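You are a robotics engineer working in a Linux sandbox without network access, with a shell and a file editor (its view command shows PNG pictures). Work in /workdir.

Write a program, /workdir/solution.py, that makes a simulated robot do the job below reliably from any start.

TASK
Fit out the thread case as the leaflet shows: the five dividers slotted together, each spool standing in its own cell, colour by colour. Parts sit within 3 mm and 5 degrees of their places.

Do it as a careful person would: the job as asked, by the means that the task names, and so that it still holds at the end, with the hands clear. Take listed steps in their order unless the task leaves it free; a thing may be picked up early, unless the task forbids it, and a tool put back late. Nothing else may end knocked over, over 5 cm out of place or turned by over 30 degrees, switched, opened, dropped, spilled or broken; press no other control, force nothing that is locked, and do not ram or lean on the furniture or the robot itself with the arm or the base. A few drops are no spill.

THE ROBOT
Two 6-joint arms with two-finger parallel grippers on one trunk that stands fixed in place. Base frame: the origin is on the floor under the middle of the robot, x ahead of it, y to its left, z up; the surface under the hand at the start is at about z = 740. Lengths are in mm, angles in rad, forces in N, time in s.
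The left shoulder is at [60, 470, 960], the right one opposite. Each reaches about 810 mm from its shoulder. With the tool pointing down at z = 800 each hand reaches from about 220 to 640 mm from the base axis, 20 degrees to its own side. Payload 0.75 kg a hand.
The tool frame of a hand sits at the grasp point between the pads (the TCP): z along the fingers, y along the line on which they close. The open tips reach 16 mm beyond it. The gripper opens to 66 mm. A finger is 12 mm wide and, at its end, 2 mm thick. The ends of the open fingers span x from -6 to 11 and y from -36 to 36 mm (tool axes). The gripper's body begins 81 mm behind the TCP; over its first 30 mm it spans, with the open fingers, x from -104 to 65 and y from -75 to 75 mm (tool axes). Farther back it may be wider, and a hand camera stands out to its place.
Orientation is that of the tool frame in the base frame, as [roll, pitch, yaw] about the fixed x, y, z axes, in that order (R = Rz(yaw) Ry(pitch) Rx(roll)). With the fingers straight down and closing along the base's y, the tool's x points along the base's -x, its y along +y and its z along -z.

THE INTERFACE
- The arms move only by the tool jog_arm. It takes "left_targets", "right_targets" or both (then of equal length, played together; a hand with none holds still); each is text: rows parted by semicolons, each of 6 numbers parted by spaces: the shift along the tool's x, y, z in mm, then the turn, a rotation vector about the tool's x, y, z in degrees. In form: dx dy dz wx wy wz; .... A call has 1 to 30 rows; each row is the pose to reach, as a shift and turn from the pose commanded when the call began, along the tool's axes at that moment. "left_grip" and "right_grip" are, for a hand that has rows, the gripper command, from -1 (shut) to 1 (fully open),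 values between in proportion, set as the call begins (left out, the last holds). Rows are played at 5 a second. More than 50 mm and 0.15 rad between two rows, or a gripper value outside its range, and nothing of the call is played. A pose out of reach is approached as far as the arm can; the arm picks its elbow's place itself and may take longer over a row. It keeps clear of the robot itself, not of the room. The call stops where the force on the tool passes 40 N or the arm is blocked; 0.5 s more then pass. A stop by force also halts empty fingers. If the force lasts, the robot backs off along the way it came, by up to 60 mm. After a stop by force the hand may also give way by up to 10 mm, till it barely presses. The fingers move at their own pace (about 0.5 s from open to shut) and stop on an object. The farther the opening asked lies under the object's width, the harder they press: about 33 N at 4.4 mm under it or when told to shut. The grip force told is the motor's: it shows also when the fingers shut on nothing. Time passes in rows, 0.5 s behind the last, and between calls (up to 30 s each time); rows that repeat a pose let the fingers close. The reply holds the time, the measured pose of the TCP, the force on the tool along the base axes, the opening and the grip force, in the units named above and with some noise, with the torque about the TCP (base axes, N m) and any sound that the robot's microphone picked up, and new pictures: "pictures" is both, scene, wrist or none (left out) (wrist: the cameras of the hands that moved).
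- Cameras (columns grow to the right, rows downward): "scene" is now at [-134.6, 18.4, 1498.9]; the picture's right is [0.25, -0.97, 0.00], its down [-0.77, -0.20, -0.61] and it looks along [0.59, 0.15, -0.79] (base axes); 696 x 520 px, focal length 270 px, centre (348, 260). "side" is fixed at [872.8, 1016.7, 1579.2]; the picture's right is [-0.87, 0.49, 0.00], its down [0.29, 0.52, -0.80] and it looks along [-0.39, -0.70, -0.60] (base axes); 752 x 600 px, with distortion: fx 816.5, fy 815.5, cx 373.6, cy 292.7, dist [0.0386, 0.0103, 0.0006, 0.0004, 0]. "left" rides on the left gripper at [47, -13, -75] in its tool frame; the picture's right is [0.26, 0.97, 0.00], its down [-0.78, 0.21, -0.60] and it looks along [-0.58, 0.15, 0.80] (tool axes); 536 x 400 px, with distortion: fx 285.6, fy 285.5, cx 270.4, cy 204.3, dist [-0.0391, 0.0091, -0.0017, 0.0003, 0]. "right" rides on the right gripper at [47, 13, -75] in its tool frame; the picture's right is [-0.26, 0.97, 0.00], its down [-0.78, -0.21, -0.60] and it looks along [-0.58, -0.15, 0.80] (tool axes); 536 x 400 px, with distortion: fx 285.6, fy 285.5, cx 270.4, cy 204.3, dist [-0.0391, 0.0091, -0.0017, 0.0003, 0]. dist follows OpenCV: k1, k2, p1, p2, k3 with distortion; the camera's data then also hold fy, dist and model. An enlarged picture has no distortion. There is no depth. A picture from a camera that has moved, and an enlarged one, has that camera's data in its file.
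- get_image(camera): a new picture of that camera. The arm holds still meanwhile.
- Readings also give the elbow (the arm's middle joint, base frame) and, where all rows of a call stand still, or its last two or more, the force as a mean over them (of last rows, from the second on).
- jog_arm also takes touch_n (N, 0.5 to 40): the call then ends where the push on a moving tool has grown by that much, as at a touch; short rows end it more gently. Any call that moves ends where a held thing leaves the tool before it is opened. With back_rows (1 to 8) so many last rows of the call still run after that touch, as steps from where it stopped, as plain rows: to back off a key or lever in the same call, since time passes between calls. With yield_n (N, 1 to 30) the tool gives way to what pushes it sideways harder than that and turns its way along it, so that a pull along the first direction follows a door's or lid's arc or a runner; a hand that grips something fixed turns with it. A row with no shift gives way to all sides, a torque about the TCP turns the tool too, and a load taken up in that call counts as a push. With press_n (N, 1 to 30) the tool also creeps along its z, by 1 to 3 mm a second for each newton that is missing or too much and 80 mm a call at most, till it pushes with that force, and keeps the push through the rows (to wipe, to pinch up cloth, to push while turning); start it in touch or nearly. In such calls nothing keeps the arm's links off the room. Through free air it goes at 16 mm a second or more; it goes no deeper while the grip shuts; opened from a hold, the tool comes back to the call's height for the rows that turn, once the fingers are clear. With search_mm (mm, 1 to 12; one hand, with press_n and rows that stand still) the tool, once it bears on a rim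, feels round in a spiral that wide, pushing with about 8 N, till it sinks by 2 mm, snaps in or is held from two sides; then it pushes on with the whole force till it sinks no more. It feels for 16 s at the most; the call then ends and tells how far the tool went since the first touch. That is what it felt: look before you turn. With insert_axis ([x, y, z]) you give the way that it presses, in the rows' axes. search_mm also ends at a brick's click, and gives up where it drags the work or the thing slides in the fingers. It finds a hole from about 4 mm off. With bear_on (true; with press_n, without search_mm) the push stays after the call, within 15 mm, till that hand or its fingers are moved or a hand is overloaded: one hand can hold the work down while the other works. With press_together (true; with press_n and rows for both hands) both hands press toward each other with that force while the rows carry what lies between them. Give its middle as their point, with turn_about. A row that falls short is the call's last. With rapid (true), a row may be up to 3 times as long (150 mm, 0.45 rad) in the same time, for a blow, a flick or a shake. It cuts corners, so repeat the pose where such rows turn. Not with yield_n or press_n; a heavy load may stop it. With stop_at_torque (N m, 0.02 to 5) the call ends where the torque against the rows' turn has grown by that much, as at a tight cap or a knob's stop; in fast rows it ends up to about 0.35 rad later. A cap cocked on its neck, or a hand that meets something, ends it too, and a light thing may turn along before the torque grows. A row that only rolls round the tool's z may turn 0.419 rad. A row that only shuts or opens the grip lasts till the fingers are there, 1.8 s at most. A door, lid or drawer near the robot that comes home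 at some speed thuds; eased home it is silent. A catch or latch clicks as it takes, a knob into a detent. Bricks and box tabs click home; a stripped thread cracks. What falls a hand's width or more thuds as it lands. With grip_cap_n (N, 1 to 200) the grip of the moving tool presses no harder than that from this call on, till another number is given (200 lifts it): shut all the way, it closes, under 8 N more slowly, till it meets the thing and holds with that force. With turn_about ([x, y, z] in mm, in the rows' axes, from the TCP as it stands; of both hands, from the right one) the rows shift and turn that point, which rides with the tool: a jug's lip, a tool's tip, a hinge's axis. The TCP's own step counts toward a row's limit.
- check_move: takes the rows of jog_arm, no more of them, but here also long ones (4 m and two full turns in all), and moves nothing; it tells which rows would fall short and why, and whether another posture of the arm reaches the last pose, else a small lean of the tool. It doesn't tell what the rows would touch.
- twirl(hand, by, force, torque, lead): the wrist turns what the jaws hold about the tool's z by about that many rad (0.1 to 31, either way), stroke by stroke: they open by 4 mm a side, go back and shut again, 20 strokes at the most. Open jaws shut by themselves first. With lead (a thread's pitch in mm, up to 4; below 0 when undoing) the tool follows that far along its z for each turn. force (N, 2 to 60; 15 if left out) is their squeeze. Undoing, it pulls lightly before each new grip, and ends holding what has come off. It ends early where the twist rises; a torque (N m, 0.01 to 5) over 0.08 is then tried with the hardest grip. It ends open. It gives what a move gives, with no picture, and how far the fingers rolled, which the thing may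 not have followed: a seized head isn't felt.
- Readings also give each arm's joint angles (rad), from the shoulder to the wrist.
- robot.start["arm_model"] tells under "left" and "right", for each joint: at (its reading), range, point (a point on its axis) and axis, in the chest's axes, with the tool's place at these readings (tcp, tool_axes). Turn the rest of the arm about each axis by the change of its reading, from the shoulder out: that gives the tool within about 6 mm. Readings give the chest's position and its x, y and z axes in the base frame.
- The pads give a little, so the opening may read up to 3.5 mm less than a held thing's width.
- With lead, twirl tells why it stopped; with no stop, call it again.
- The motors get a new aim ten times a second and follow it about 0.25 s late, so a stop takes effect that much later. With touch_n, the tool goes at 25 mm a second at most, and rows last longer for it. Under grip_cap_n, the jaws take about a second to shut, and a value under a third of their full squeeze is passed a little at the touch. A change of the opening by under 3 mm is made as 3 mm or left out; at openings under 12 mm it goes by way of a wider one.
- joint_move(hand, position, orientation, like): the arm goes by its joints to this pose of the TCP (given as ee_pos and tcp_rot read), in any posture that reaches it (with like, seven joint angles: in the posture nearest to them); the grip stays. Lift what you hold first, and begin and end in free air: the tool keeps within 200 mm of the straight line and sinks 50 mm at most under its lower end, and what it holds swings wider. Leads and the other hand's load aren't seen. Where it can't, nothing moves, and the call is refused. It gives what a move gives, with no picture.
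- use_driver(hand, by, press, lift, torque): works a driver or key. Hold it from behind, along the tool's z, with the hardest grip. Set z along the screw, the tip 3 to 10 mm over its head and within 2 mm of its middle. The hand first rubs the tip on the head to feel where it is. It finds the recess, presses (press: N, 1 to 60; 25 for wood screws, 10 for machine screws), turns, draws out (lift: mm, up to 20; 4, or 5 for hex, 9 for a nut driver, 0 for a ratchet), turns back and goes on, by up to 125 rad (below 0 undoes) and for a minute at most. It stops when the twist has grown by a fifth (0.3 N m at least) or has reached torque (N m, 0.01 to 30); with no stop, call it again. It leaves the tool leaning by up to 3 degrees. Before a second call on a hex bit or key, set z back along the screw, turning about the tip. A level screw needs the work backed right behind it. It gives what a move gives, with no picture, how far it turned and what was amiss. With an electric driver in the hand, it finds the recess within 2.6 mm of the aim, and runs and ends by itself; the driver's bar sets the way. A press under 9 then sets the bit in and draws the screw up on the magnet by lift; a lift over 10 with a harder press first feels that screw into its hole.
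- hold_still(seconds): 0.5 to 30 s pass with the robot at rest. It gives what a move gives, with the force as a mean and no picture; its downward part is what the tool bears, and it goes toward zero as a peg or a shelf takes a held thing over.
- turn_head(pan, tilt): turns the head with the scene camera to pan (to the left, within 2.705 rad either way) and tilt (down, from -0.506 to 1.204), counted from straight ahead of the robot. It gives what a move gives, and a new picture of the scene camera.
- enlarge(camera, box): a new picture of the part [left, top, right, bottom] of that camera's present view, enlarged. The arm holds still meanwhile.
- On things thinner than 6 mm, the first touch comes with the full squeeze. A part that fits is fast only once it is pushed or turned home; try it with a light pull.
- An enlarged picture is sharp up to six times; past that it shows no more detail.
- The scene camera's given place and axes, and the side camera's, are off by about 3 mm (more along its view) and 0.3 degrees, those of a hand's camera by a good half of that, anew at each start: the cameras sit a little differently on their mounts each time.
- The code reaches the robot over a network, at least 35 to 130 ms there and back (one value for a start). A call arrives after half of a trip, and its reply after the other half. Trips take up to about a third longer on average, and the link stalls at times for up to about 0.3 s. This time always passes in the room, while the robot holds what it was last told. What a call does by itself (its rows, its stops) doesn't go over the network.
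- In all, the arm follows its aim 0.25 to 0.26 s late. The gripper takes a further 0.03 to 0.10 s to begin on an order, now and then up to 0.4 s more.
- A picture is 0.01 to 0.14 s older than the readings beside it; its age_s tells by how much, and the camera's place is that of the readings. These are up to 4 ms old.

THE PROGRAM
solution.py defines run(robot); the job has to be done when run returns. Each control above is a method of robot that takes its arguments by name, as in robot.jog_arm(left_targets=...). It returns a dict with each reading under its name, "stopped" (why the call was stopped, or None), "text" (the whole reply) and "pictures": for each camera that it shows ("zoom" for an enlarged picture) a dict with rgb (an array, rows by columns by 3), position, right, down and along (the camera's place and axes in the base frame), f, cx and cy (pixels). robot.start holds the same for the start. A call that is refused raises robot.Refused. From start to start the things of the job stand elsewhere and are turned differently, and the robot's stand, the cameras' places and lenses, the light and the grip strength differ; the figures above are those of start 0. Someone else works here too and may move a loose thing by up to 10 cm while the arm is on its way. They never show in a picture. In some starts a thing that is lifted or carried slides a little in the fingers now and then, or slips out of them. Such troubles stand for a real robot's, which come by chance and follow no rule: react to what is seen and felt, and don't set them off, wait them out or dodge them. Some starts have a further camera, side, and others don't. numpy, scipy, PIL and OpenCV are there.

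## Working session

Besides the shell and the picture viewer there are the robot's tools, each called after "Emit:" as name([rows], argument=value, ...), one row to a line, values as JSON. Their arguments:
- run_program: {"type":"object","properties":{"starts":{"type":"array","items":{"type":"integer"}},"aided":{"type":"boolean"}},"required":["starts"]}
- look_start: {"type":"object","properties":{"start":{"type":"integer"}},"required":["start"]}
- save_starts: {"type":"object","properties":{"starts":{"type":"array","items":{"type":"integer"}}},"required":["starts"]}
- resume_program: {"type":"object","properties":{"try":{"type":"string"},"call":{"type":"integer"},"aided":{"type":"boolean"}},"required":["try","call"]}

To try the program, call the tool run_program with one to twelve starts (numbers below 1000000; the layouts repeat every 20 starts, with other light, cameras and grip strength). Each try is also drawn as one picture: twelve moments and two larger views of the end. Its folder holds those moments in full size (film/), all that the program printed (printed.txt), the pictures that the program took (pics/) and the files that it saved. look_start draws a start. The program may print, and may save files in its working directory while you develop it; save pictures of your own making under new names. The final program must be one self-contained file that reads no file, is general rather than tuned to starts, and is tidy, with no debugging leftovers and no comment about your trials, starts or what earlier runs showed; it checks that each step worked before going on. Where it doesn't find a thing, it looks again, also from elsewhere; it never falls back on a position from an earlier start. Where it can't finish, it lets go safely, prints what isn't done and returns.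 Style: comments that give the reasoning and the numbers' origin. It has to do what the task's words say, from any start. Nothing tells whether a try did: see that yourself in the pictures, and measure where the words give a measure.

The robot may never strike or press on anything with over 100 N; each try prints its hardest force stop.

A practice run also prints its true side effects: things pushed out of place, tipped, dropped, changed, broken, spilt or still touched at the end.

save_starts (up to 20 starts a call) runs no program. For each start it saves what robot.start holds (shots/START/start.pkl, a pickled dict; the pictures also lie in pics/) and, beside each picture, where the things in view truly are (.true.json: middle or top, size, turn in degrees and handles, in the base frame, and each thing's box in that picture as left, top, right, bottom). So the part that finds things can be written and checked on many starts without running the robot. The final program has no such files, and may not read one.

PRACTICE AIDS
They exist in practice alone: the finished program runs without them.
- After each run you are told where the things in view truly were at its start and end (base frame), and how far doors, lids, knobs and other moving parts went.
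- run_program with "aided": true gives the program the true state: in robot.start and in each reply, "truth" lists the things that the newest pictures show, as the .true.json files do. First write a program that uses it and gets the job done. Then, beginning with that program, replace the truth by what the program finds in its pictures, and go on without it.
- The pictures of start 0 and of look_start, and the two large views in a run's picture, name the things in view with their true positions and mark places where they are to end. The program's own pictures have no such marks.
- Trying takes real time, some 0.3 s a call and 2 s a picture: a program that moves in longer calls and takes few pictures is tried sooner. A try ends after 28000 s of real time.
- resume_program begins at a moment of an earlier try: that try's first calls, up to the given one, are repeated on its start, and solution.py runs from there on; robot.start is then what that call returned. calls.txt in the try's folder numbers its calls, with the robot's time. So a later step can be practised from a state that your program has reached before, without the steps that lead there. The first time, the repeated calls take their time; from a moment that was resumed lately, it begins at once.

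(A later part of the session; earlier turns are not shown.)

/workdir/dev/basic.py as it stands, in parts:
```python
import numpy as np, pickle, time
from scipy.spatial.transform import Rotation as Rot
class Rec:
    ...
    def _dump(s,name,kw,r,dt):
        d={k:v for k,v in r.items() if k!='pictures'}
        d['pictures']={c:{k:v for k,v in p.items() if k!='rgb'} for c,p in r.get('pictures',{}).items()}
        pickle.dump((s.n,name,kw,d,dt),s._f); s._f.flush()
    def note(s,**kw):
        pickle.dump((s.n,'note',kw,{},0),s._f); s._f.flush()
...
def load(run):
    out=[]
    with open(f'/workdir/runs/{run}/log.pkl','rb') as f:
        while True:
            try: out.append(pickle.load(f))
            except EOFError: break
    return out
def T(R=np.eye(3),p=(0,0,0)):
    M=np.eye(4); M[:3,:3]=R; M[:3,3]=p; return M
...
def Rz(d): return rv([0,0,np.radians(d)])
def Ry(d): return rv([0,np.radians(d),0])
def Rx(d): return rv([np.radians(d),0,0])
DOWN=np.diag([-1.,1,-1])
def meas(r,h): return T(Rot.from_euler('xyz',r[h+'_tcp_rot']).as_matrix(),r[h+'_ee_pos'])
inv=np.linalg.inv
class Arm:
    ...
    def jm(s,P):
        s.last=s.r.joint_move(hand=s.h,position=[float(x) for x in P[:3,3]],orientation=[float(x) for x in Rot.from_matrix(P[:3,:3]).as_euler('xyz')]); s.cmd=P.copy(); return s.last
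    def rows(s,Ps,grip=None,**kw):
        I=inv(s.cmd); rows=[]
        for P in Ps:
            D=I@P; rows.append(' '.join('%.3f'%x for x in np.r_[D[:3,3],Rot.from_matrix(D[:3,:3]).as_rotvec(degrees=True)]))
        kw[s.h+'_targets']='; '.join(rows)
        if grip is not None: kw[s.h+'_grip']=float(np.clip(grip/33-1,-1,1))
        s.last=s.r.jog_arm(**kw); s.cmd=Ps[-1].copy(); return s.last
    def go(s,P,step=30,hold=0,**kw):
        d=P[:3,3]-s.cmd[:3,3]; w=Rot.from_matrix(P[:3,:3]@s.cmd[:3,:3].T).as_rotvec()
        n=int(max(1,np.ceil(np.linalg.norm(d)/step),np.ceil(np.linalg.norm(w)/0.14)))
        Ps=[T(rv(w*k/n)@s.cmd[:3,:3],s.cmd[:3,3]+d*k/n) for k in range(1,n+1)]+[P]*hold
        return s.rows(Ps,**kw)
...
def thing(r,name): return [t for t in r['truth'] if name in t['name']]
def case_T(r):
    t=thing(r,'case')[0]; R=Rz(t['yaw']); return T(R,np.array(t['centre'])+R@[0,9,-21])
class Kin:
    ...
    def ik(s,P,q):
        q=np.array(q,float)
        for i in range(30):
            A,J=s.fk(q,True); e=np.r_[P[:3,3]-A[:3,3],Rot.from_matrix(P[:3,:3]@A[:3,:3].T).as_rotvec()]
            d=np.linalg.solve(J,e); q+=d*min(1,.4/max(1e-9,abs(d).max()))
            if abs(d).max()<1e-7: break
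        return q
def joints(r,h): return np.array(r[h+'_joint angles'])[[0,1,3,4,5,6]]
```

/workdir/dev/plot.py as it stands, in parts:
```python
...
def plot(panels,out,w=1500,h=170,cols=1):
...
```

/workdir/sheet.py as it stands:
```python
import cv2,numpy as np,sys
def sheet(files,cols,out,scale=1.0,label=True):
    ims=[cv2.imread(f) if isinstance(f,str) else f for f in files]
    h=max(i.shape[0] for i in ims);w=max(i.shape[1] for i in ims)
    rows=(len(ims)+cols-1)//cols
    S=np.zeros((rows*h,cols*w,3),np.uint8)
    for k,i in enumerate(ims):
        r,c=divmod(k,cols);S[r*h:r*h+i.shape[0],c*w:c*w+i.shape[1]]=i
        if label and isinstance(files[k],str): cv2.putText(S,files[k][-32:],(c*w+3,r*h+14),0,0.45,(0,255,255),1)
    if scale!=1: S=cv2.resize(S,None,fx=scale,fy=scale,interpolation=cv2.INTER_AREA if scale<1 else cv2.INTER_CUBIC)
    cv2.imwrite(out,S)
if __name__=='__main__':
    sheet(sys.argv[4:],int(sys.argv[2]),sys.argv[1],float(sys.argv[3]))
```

View /workdir/v/p.png

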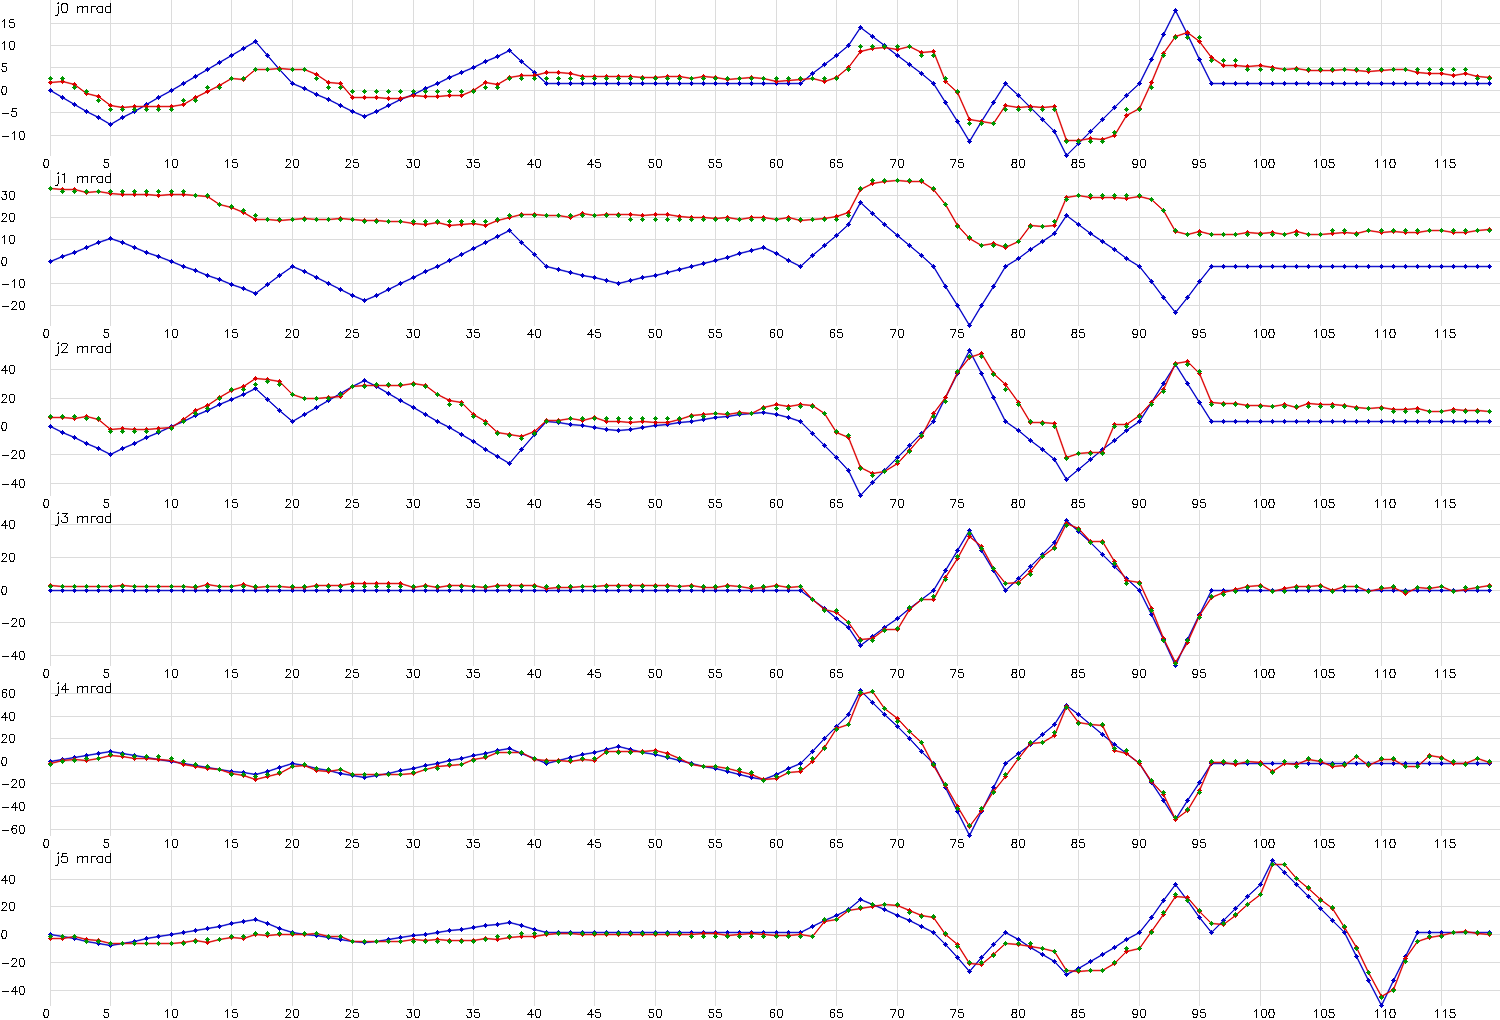

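View /workdir/v/a.png

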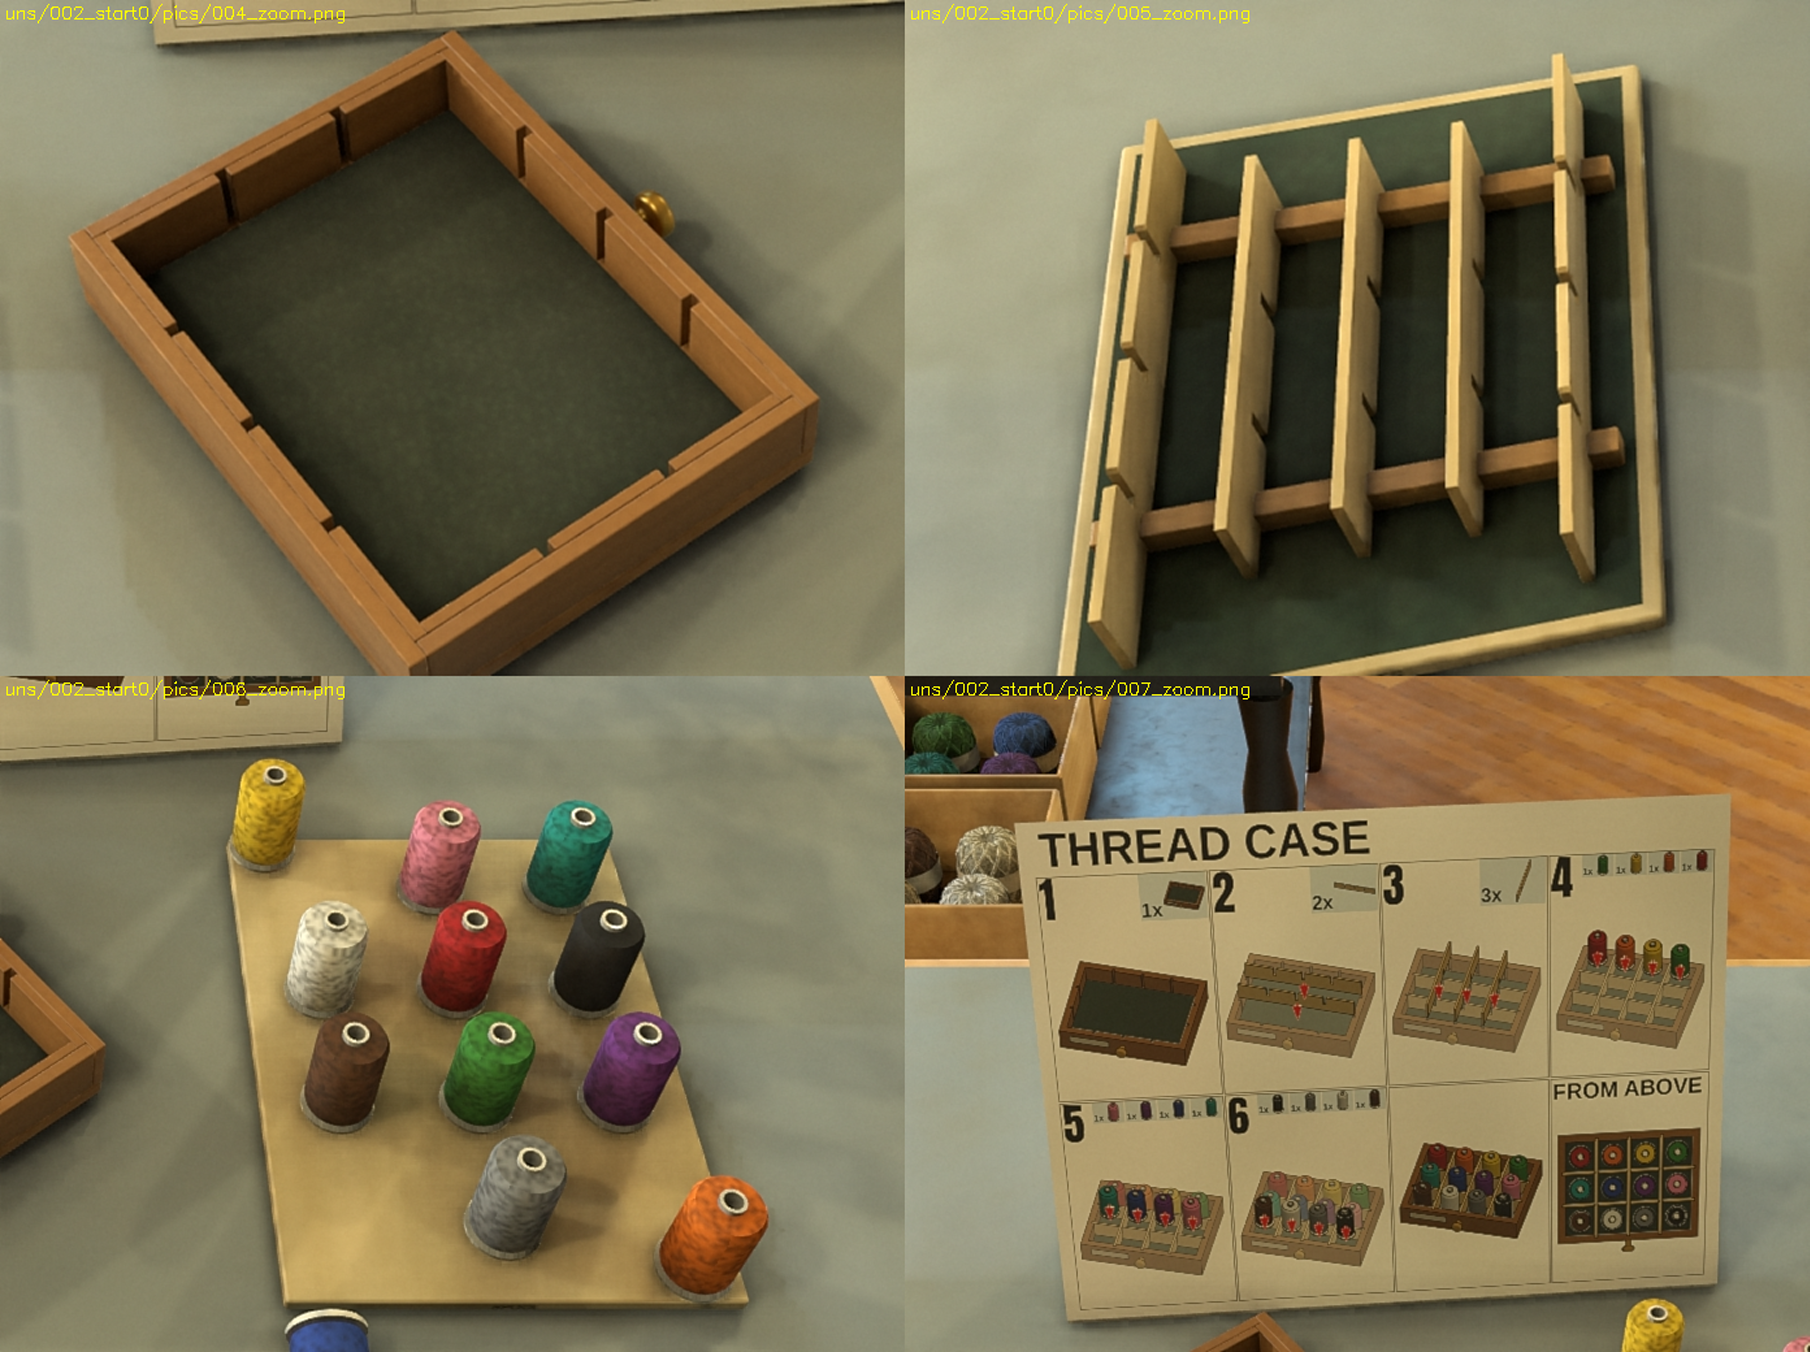

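```bash
cd /workdir; ls runs/003_start0/pics/*.png | xargs -n1 basename | tr '\n' ' '; head -12 runs/003_start0/calls.txt
```

```text
000_left.png 000_right.png 000_scene.png 000_side.png 003_left.png 004_left.png 005_zoom.png 006_left.png 009_left.png 012_left.png 016_left.png 019_left.png 023_left.png 026_left.png 029_left.png 033_left.png 036_left.png 040_left.png 043_left.png 047_left.png 050_left.png 053_left.png 057_left.png 060_left.png 064_left.png 067_left.png 071_left.png 074_left.png 077_left.png 081_left.png 087_left.png 093_left.png 097_left.png 100_left.png 106_left.png 113_left.png 116_left.png 120_left.png 125_left.png 132_left.png 136_left.png 139_left.png 140_left.png 141_left.png 143_left.png 144_left.png 145_left.png 146_left.png 1 2.3 s joint_move
2 3.3 s joint_move
3 3.4 s get_image
4 4.9 s jog_arm
5 5.0 s enlarge
6 6.4 s jog_arm
7 8.9 s hold_still
8 9.0 s get_image
9 9.8 s jog_arm
10 10.5 s jog_arm
11 11.3 s jog_arm
12 12.1 s jog_arm
```

```bash
cd /workdir; rm v/a.png; python3 sheet.py v/a.png 3 1.0 runs/003_start0/pics/{003_left,004_left,005_zoom,009_left,143_left,146_left}.png
```

```text
(no output)
```

View /workdir/v/a.png

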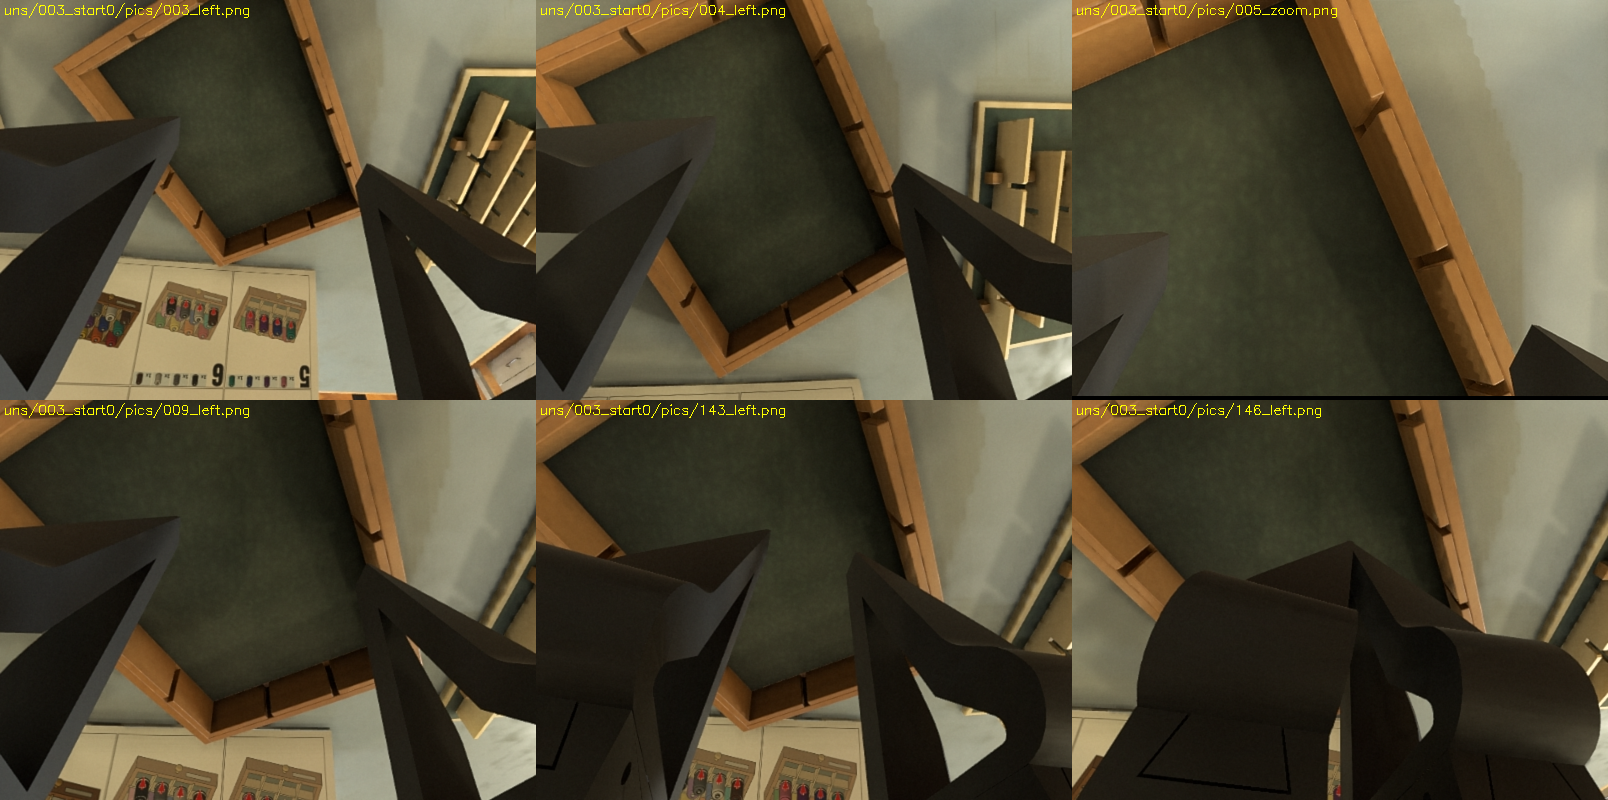

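```bash
cd /workdir; python3 - <<'E'
s=open('dev/basic.py').read()
s=s.replace("import numpy as np, pickle, time","import numpy as np, pickle, time, cv2")
s=s.replace("{k:v for k,v in p.items() if k!='rgb'}","{k:(v if k!='rgb' else cv2.imencode('.png',v,[cv2.IMWRITE_PNG_COMPRESSION,1])[1]) for k,v in p.items()}")
s+='''
def pic(r,cam=None):
    p=dict(r['pictures'][cam] if cam else list(r['pictures'].values())[0])
    if p['rgb'].ndim<3: p['rgb']=cv2.imdecode(p['rgb'],1)
    return p
'''
open('dev/basic.py','w').write(s)
E
cat > solution.py <<'E'
import sys; sys.path.insert(0,'/workdir/dev')
from basic import *
def proj(p,X):
    d=np.asarray(X,float)-p['position']; z=d@p['along']
    return np.array([p['cx']+p['f']*(d@p['right'])/z,p['cy']+p['f']*(d@p['down'])/z])
def run(robot):
    t0=time.time()
    r=Rec(robot); A={h:Arm(r,h) for h in ('left','right')}
    C=case_T(r.start); c=C[:3,3]
    div=np.mean([t['centre'] for t in thing(r.start,'divider')],0); sp=np.mean([t['centre'] for t in thing(r.start,'spool')],0)
    park={'left':T(DOWN,[250,600,1050]),'right':T(DOWN,[250,-600,1050])}
    for h in A: A[h].jm(park[h])
    p=r.turn_head(pan=0,tilt=0.9)['pictures']['scene']
    def zoom(X,w):
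        u=proj(p,X); k=w*p['f']/np.linalg.norm(np.array(X)-p['position'])
        r.enlarge(camera='scene',box=[int(u[0]-k),int(u[1]-k*.75),int(u[0]+k),int(u[1]+k*.75)])
    zoom(c+[0,0,20],190); zoom(div,200); zoom(sp,260)
    rng=np.random.default_rng(1)
    for h,sg in (('left',1),('right',-1)):
        a=A[h]; K=Kin(r.start,h); q=joints(a.last,h); n=0
        while n<36:
            tgt=c if n<28 else (div if h=='left' else sp)
            yaw=-150+300*n/27 if n<28 else 150-300*(n-28)/7
            yaw+=-sg*50+rng.uniform(-15,15)
            R=Rz(yaw)@DOWN@Ry(rng.uniform(-20,35))@Rx(rng.uniform(-25,25))
            d=rng.uniform(230,400); cam=tgt-R@np.array([-.33,0,.94])*d
            P=T(R,cam-R@[47,0,-75])
            if P[2,3]<890 or P[0,3]>c[0]+60: continue
            w=P[:3,3]-200*R[:,2]
            if np.linalg.norm(w-[60,470*sg,960])>595: continue
            q0=np.array([np.arctan2(470-sg*w[1],w[0]-60),.5,1,0,1.6,0]); q0[5]=(q0[0]+sg*np.radians(yaw)+np.pi)%(2*np.pi)-np.pi
            qq=K.ik(P,q0)
            if (qq<K.rng[:,0]+.05).any() or (qq>K.rng[:,1]-.05).any(): continue
            n+=1; r.note(cmd=P,h=h)
            if n==1: a.jm(P)
            a.go(P,step=45,hold=2,pictures='wrist')
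        for g in (44,22,0,66): a.rows([P],grip=g,pictures='wrist')
        for yaw in (0,90):
            P=T(Rz(-yaw*sg)@DOWN@Ry(-45 if yaw==0 else 0)@Rx(0 if yaw==0 else 45*sg),[400,150*sg,1050]); a.jm(P); zoom(P[:3,3]-70*P[:3,2],170)
        a.jm(park[h])
    print('real',t0,time.time()-t0)
E
```

```text
(no output)
```

Emit:
run_program(starts=[6,10], aided=true)

```text
start 6: the program crashed; ended at 88 s after 50 calls; force stops 0; side effects: none; picture: runs/004_start6/film.png
truly, at the start (base frame, mm): thread case middle [365.0, 48.0, 761.0], turned 31.0 degrees; long divider middle [385.0, 423.0, 763.0], turned 10.0 degrees; long divider middle [410.0, 281.0, 763.0], turned 10.0 degrees; short divider middle [391.0, 388.0, 763.0], turned 10.0 degrees; short divider middle [397.0, 352.0, 763.0], turned 10.0 degrees; short divider middle [403.0, 317.0, 763.0], turned 10.0 degrees; cotton spool middle [382.0, -250.0, 778.0], turned -81.0 degrees; cotton spool middle [258.0, -337.0, 778.0], turned -81.0 degrees; cotton spool middle [475.0, -161.0, 778.0], turned -177.0 degrees; cotton spool middle [315.0, -260.0, 778.0], turned -81.0 degrees; cotton spool middle [460.0, -307.0, 778.0], turned -81.0 degrees; cotton spool middle [238.0, -203.0, 778.0], turned -81.0 degrees; cotton spool middle [325.0, -327.0, 778.0], turned -81.0 degrees; cotton spool middle [453.0, -229.0, 778.0], turned -149.0 degrees; cotton spool middle [305.0, -193.0, 778.0], turned -81.0 degrees; cotton spool middle [372.0, -182.0, 778.0], turned -81.0 degrees
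truly, at the end (base frame, mm): thread case middle [365.0, 48.0, 761.0], turned 31.0 degrees; long divider middle [385.0, 423.0, 763.0], turned 10.0 degrees; long divider middle [410.0, 281.0, 763.0], turned 10.0 degrees; short divider middle [391.0, 388.0, 763.0], turned 10.0 degrees; short divider middle [397.0, 352.0, 763.0], turned 10.0 degrees; short divider middle [403.0, 317.0, 763.0], turned 10.0 degrees; cotton spool middle [382.0, -250.0, 778.0], turned -81.0 degrees; cotton spool middle [258.0, -337.0, 778.0], turned -81.0 degrees; cotton spool middle [475.0, -161.0, 778.0], turned -177.0 degrees; cotton spool middle [315.0, -260.0, 778.0], turned -81.0 degrees; cotton spool middle [460.0, -307.0, 778.0], turned -81.0 degrees; cotton spool middle [238.0, -203.0, 778.0], turned -81.0 degrees; cotton spool middle [325.0, -327.0, 778.0], turned -81.0 degrees; cotton spool middle [453.0, -229.0, 778.0], turned -149.0 degrees; cotton spool middle [305.0, -193.0, 778.0], turned -81.0 degrees; cotton spool middle [372.0, -182.0, 778.0], turned -81.0 degrees
Traceback (most recent call last):
  File "solution.py", line 39, in run
    P=T(Rz(-yaw*sg)@DOWN@Ry(-45 if yaw==0 else 0)@Rx(0 if yaw==0 else 45*sg),[400,150*sg,1050]); a.jm(P); zoom(P[:3,3]-70*P[:3,2],170)
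                                                                                                 ~~~~^^^
  File "/workdir/dev/basic.py", line 40, in jm
    s.last=s.r.joint_move(hand=s.h,position=[float(x) for x in P[:3,3]],orientation=[float(x) for x in Rot.from_matrix(P[:3,:3]).as_euler('xyz')]); s.cmd=P.copy(); return s.last
           ~~~~~~~~~~~~~~^^^^^^^^^^^^^^^^^^^^^^^^^^^^^^^^^^^^^^^^^^^^^^^^^^^^^^^^^^^^^^^^^^^^^^^^^^^^^^^^^^^^^^^^^^^^^^^^^^^^^^^^^^^^^^^^^^^^^^^^^
  File "/workdir/dev/basic.py", line 16, in f
    try: r=getattr(s._r,name)(**kw)
           ~~~~~~~~~~~~~~~~~~^^^^^^
Refused: it found no way there; nothing moved

start 10: the program crashed; ended at 86 s after 50 calls; force stops 0; side effects: none; picture: runs/004_start10/film.png
truly, at the start (base frame, mm): thread case middle [377.0, -7.0, 761.0], turned -174.0 degrees; long divider middle [306.0, 387.0, 763.0], turned -1.0 degrees; long divider middle [304.0, 243.0, 763.0], turned -1.0 degrees; short divider middle [305.0, 351.0, 763.0], turned -1.0 degrees; short divider middle [305.0, 315.0, 763.0], turned -1.0 degrees; short divider middle [304.0, 279.0, 763.0], turned -1.0 degrees; cotton spool middle [383.0, -256.0, 778.0], turned -88.0 degrees; cotton spool middle [249.0, -329.0, 778.0], turned -88.0 degrees; cotton spool middle [455.0, -152.0, 778.0], turned -108.0 degrees; cotton spool middle [315.0, -259.0, 778.0], turned -88.0 degrees; cotton spool middle [542.0, -314.0, 757.0], turned 103.0 degrees; cotton spool middle [216.0, -110.0, 757.0], turned -168.0 degrees; cotton spool middle [317.0, -327.0, 778.0], turned -88.0 degrees; cotton spool middle [451.0, -254.0, 778.0], turned -88.0 degrees; cotton spool middle [313.0, -191.0, 778.0], turned -88.0 degrees; cotton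 spool middle [381.0, -188.0, 778.0], turned -88.0 degrees
truly, at the end (base frame, mm): thread case middle [377.0, -7.0, 761.0], turned -174.0 degrees; long divider middle [306.0, 387.0, 763.0], turned -1.0 degrees; long divider middle [304.0, 243.0, 763.0], turned -1.0 degrees; short divider middle [305.0, 351.0, 763.0], turned -1.0 degrees; short divider middle [305.0, 315.0, 763.0], turned -1.0 degrees; short divider middle [304.0, 279.0, 763.0], turned -1.0 degrees; cotton spool middle [383.0, -256.0, 778.0], turned -88.0 degrees; cotton spool middle [249.0, -329.0, 778.0], turned -88.0 degrees; cotton spool middle [455.0, -152.0, 778.0], turned -108.0 degrees; cotton spool middle [315.0, -259.0, 778.0], turned -88.0 degrees; cotton spool middle [542.0, -314.0, 757.0], turned 103.0 degrees; cotton spool middle [216.0, -110.0, 757.0], turned -168.0 degrees; cotton spool middle [317.0, -327.0, 778.0], turned -88.0 degrees; cotton spool middle [451.0, -254.0, 778.0], turned -88.0 degrees; cotton spool middle [313.0, -191.0, 778.0], turned -88.0 degrees; cotton spool middle [381.0, -188.0, 778.0], turned -88.0 degrees
Traceback (most recent call last):
  File "solution.py", line 39, in run
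    P=T(Rz(-yaw*sg)@DOWN@Ry(-45 if yaw==0 else 0)@Rx(0 if yaw==0 else 45*sg),[400,150*sg,1050]); a.jm(P); zoom(P[:3,3]-70*P[:3,2],170)
                                                                                                 ~~~~^^^
  File "/workdir/dev/basic.py", line 40, in jm
    s.last=s.r.joint_move(hand=s.h,position=[float(x) for x in P[:3,3]],orientation=[float(x) for x in Rot.from_matrix(P[:3,:3]).as_euler('xyz')]); s.cmd=P.copy(); return s.last
           ~~~~~~~~~~~~~~^^^^^^^^^^^^^^^^^^^^^^^^^^^^^^^^^^^^^^^^^^^^^^^^^^^^^^^^^^^^^^^^^^^^^^^^^^^^^^^^^^^^^^^^^^^^^^^^^^^^^^^^^^^^^^^^^^^^^^^^^
  File "/workdir/dev/basic.py", line 16, in f
    try: r=getattr(s._r,name)(**kw)
           ~~~~~~~~~~~~~~~~~~^^^^^^
Refused: it found no way there; nothing moved
```

```bash
cd /workdir; ls runs; ls -la --time-style=full-iso runs/004_start*/ | cut -c24-; ls dev; python3 - <<'E'
import sys; sys.path.insert(0,'dev')
from basic import *
from sheet import sheet
L=load('004_start6')
print(sum(l[4] for l in L))
ims=[(n,pic(r)['rgb'][...,::-1]) for n,name,kw,r,dt in L if r.get('pictures') and n>0]
print([n for n,_ in ims])
sheet([cv2.resize(i,(536,400),interpolation=cv2.INTER_AREA) for n,i in [ims[k] for k in (5,12,20,33,36,-1)]],3,'v/a.png')
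E
```

```text
002_start0
002_start1
003_start0
004_start10
004_start6


t     4096 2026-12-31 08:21:34.276898388 +0000 .
t     4096 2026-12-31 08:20:23.838672297 +0000 ..
t      880 1970-01-01 00:00:00.000000000 +0000 calls.txt
t     4096 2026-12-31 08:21:34.264898387 +0000 film
t  1357454 1970-01-01 00:00:00.000000000 +0000 film.png
t 15164268 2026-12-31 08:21:29.609689164 +0000 log.pkl
t     4096 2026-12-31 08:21:29.444931438 +0000 pics
t     1259 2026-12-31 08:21:29.609689164 +0000 printed.txt
t     2176 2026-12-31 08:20:23.504895004 +0000 solution.py



t     4096 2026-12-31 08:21:33.248898339 +0000 .
t     4096 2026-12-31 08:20:23.838672297 +0000 ..
t      880 1970-01-01 00:00:00.000000000 +0000 calls.txt
t     4096 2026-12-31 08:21:33.240898338 +0000 film
t  1325852 1970-01-01 00:00:00.000000000 +0000 film.png
t 15909025 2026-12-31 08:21:28.327653843 +0000 log.pkl
t     4096 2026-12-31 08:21:28.139317073 +0000 pics
t     1259 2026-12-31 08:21:28.328898103 +0000 printed.txt
t     2176 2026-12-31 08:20:23.840763781 +0000 solution.py
__pycache__
basic.py
jplot.py
plot.py
show.py
62.775232791900635
[3, 4, 5, 6, 8, 9, 10, 11, 12, 13, 14, 15, 16, 17, 18, 19, 20, 21, 22, 23, 24, 25, 26, 27, 28, 29, 30, 31, 32, 33, 34, 35, 36, 37, 38, 39, 40, 41, 42, 43, 44, 45, 46, 47, 49]
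```

View /workdir/v/a.png

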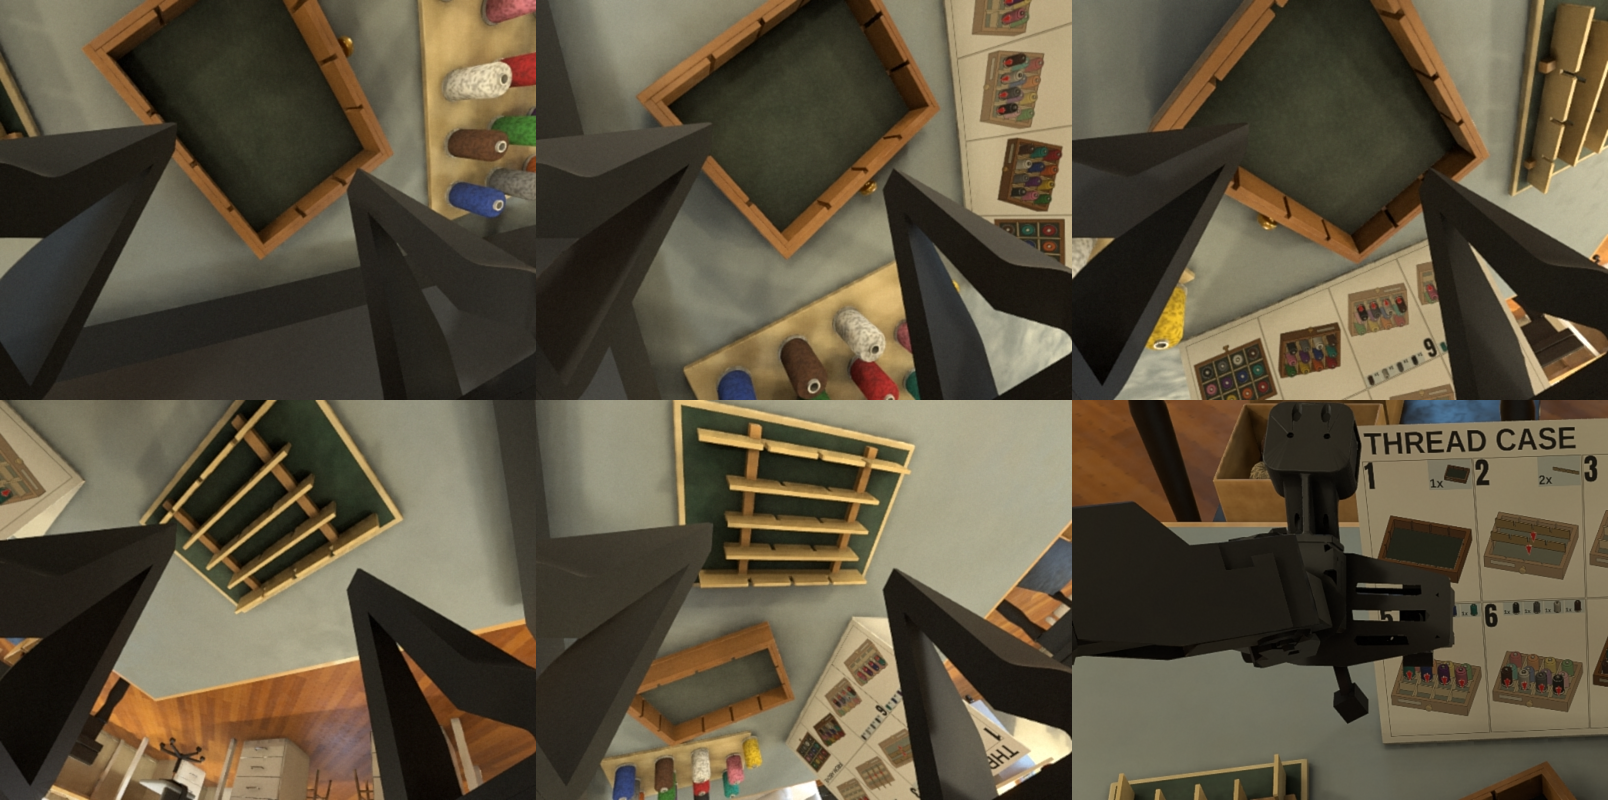

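```bash
cd /workdir; cat > dev/colstat.py <<'E'
import sys; sys.path.insert(0,'/workdir/dev')
from basic import *
import json
np.set_printoptions(precision=2,suppress=True,linewidth=200)
def proj(p,X):
    d=np.asarray(X,float)-p['position']; z=d@p['along']
    return np.array([p['cx']+p['f']*(d@p['right'])/z,p['cy']+p['f']*(d@p['down'])/z])
names='red orange yellow green teal blue purple pink brown white'.split()
from collections import defaultdict
for cam in ('scene','right','left'):
  D=defaultdict(list)
  for s in range(20):
    d=pickle.load(open(f'shots/{s}/start.pkl','rb')); p=d['pictures'][cam]
    tr=max((json.load(open(f'shots/{s}/pics/000_{c}.true.json'))['things'] for c in ('scene','side')),key=len)
    C=case_T({'truth':tr}); pts=[('felt',C[:3,3]+[0,0,10])]+[('rim',(C@[x,y,42,1])[:3]) for x,y in((108,0),(-108,0),(26,82),(26,-82))]+[('table',(C@[x,y,0,1])[:3]) for x,y in((150,0),(-150,0),(40,130),(40,-130))]
    sp=[t for t in tr if 'spool' in t['name']]
    if len(sp)==10 and cam=='scene':
        pts+=[(n,t['centre']) for n,t in zip(names,sp)]; pts.append(('board',np.array(sp[3]['centre'])+[-10,36,-30]))
    for n,X in pts:
        u=proj(p,X).astype(int)
        if 2<u[0]<p['rgb'].shape[1]-3 and 2<u[1]<p['rgb'].shape[0]-3:
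            k=0 if n=='rim' else 1
            c=np.log(p['rgb'][u[1]-k:u[1]+k+1,u[0]-k:u[0]+k+1].reshape(-1,3).mean(0)+6); D[n].append([c.mean(),c[0]-c[1],c[1]-c[2]])
  for n,v in D.items():
    if cam!='scene' and n=='rim': continue
    v=np.array(v); m=np.median(v,0); print(cam,n,len(v),m,1.48*np.median(abs(v-m),0))
for s in range(0,20,4):
    d=pickle.load(open(f'shots/{s}/start.pkl','rb'))
    for h in ('left',):
        p=d['pictures'][h]; M=inv(meas(d,h))@T(np.c_[p['right'],p['down'],p['along']],p['position']); print(s,h,M[:3,3],M[:3,2],p['cx'],p['dist'])
E
python3 dev/colstat.py
python3 - <<'E'
import sys; sys.path.insert(0,'/workdir/dev')
from basic import *
from sheet import sheet
L=load('004_start6'); ims=[]
for n,name,kw,r,dt in L:
    if n in (44,45,46,47) and r.get('pictures'):
        im=(255*(pic(r)['rgb'][...,::-1]/255.)**.55).astype(np.uint8).copy(); im=cv2.resize(im,None,fx=1.5,fy=1.5)
        for x in range(0,536,50): cv2.line(im,(int(x*1.5),0),(int(x*1.5),600),(255,255,0),1); cv2.putText(im,str(x),(int(x*1.5),12),0,.4,(0,0,255))
        for y in range(0,400,50): cv2.line(im,(0,int(y*1.5)),(804,int(y*1.5)),(255,255,0),1); cv2.putText(im,str(y),(0,int(y*1.5)),0,.4,(0,0,255))
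        ims.append(im); print(r['left_width'])
sheet(ims,2,'v/a.png')
E
```

```text
scene felt 20 [3.8  0.02 0.34] [0.15 0.04 0.04]
scene rim 80 [4.28 0.37 0.54] [0.18 0.05 0.1 ]
scene table 80 [4.41 0.05 0.2 ] [0.23 0.03 0.05]
scene red 20 [3.81 1.21 0.21] [0.21 0.06 0.04]
scene orange 20 [4.15 0.71 0.96] [0.2  0.07 0.15]
scene yellow 20 [4.2  0.28 1.46] [0.27 0.04 0.21]
scene green 20 [ 3.92 -0.48  0.92] [0.19 0.04 0.05]
scene teal 20 [ 4.   -0.86  0.22] [0.17 0.05 0.05]
scene blue 20 [ 3.95 -0.17 -0.44] [0.22 0.04 0.06]
scene purple 20 [ 4.12  0.61 -0.48] [0.17 0.04 0.03]
scene pink 20 [4.45 0.6  0.03] [0.15 0.03 0.04]
scene brown 20 [3.69 0.41 0.47] [0.22 0.06 0.08]
scene white 20 [4.7  0.11 0.25] [0.21 0.03 0.04]
scene board 20 [4.36 0.18 0.46] [0.1  0.03 0.03]
right table 29 [4.27 0.06 0.22] [0.4  0.04 0.05]
right felt 8 [3.86 0.02 0.28] [0.05 0.05 0.05]
left felt 20 [3.88 0.01 0.32] [0.18 0.03 0.04]
left table 65 [4.54 0.04 0.19] [0.29 0.04 0.05]
0 left [ 47.38 -13.13 -75.89] [-0.58  0.15  0.8 ] 270.4 [-0.04  0.01 -0.    0.    0.  ]
4 left [ 47.54 -12.7  -75.93] [-0.58  0.15  0.8 ] 270.4 [-0.04  0.01 -0.    0.    0.  ]
8 left [ 46.59 -12.1  -75.82] [-0.58  0.15  0.8 ] 270.4 [-0.04  0.01 -0.    0.    0.  ]
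12 left [ 46.55 -12.77 -75.76] [-0.58  0.15  0.8 ] 270.4 [-0.04  0.01 -0.    0.    0.  ]
16 left [ 46.78 -12.8  -75.93] [-0.58  0.15  0.8 ] 270.4 [-0.04  0.01 -0.    0.    0.  ]
44.0
22.1
0.0
65.9
```

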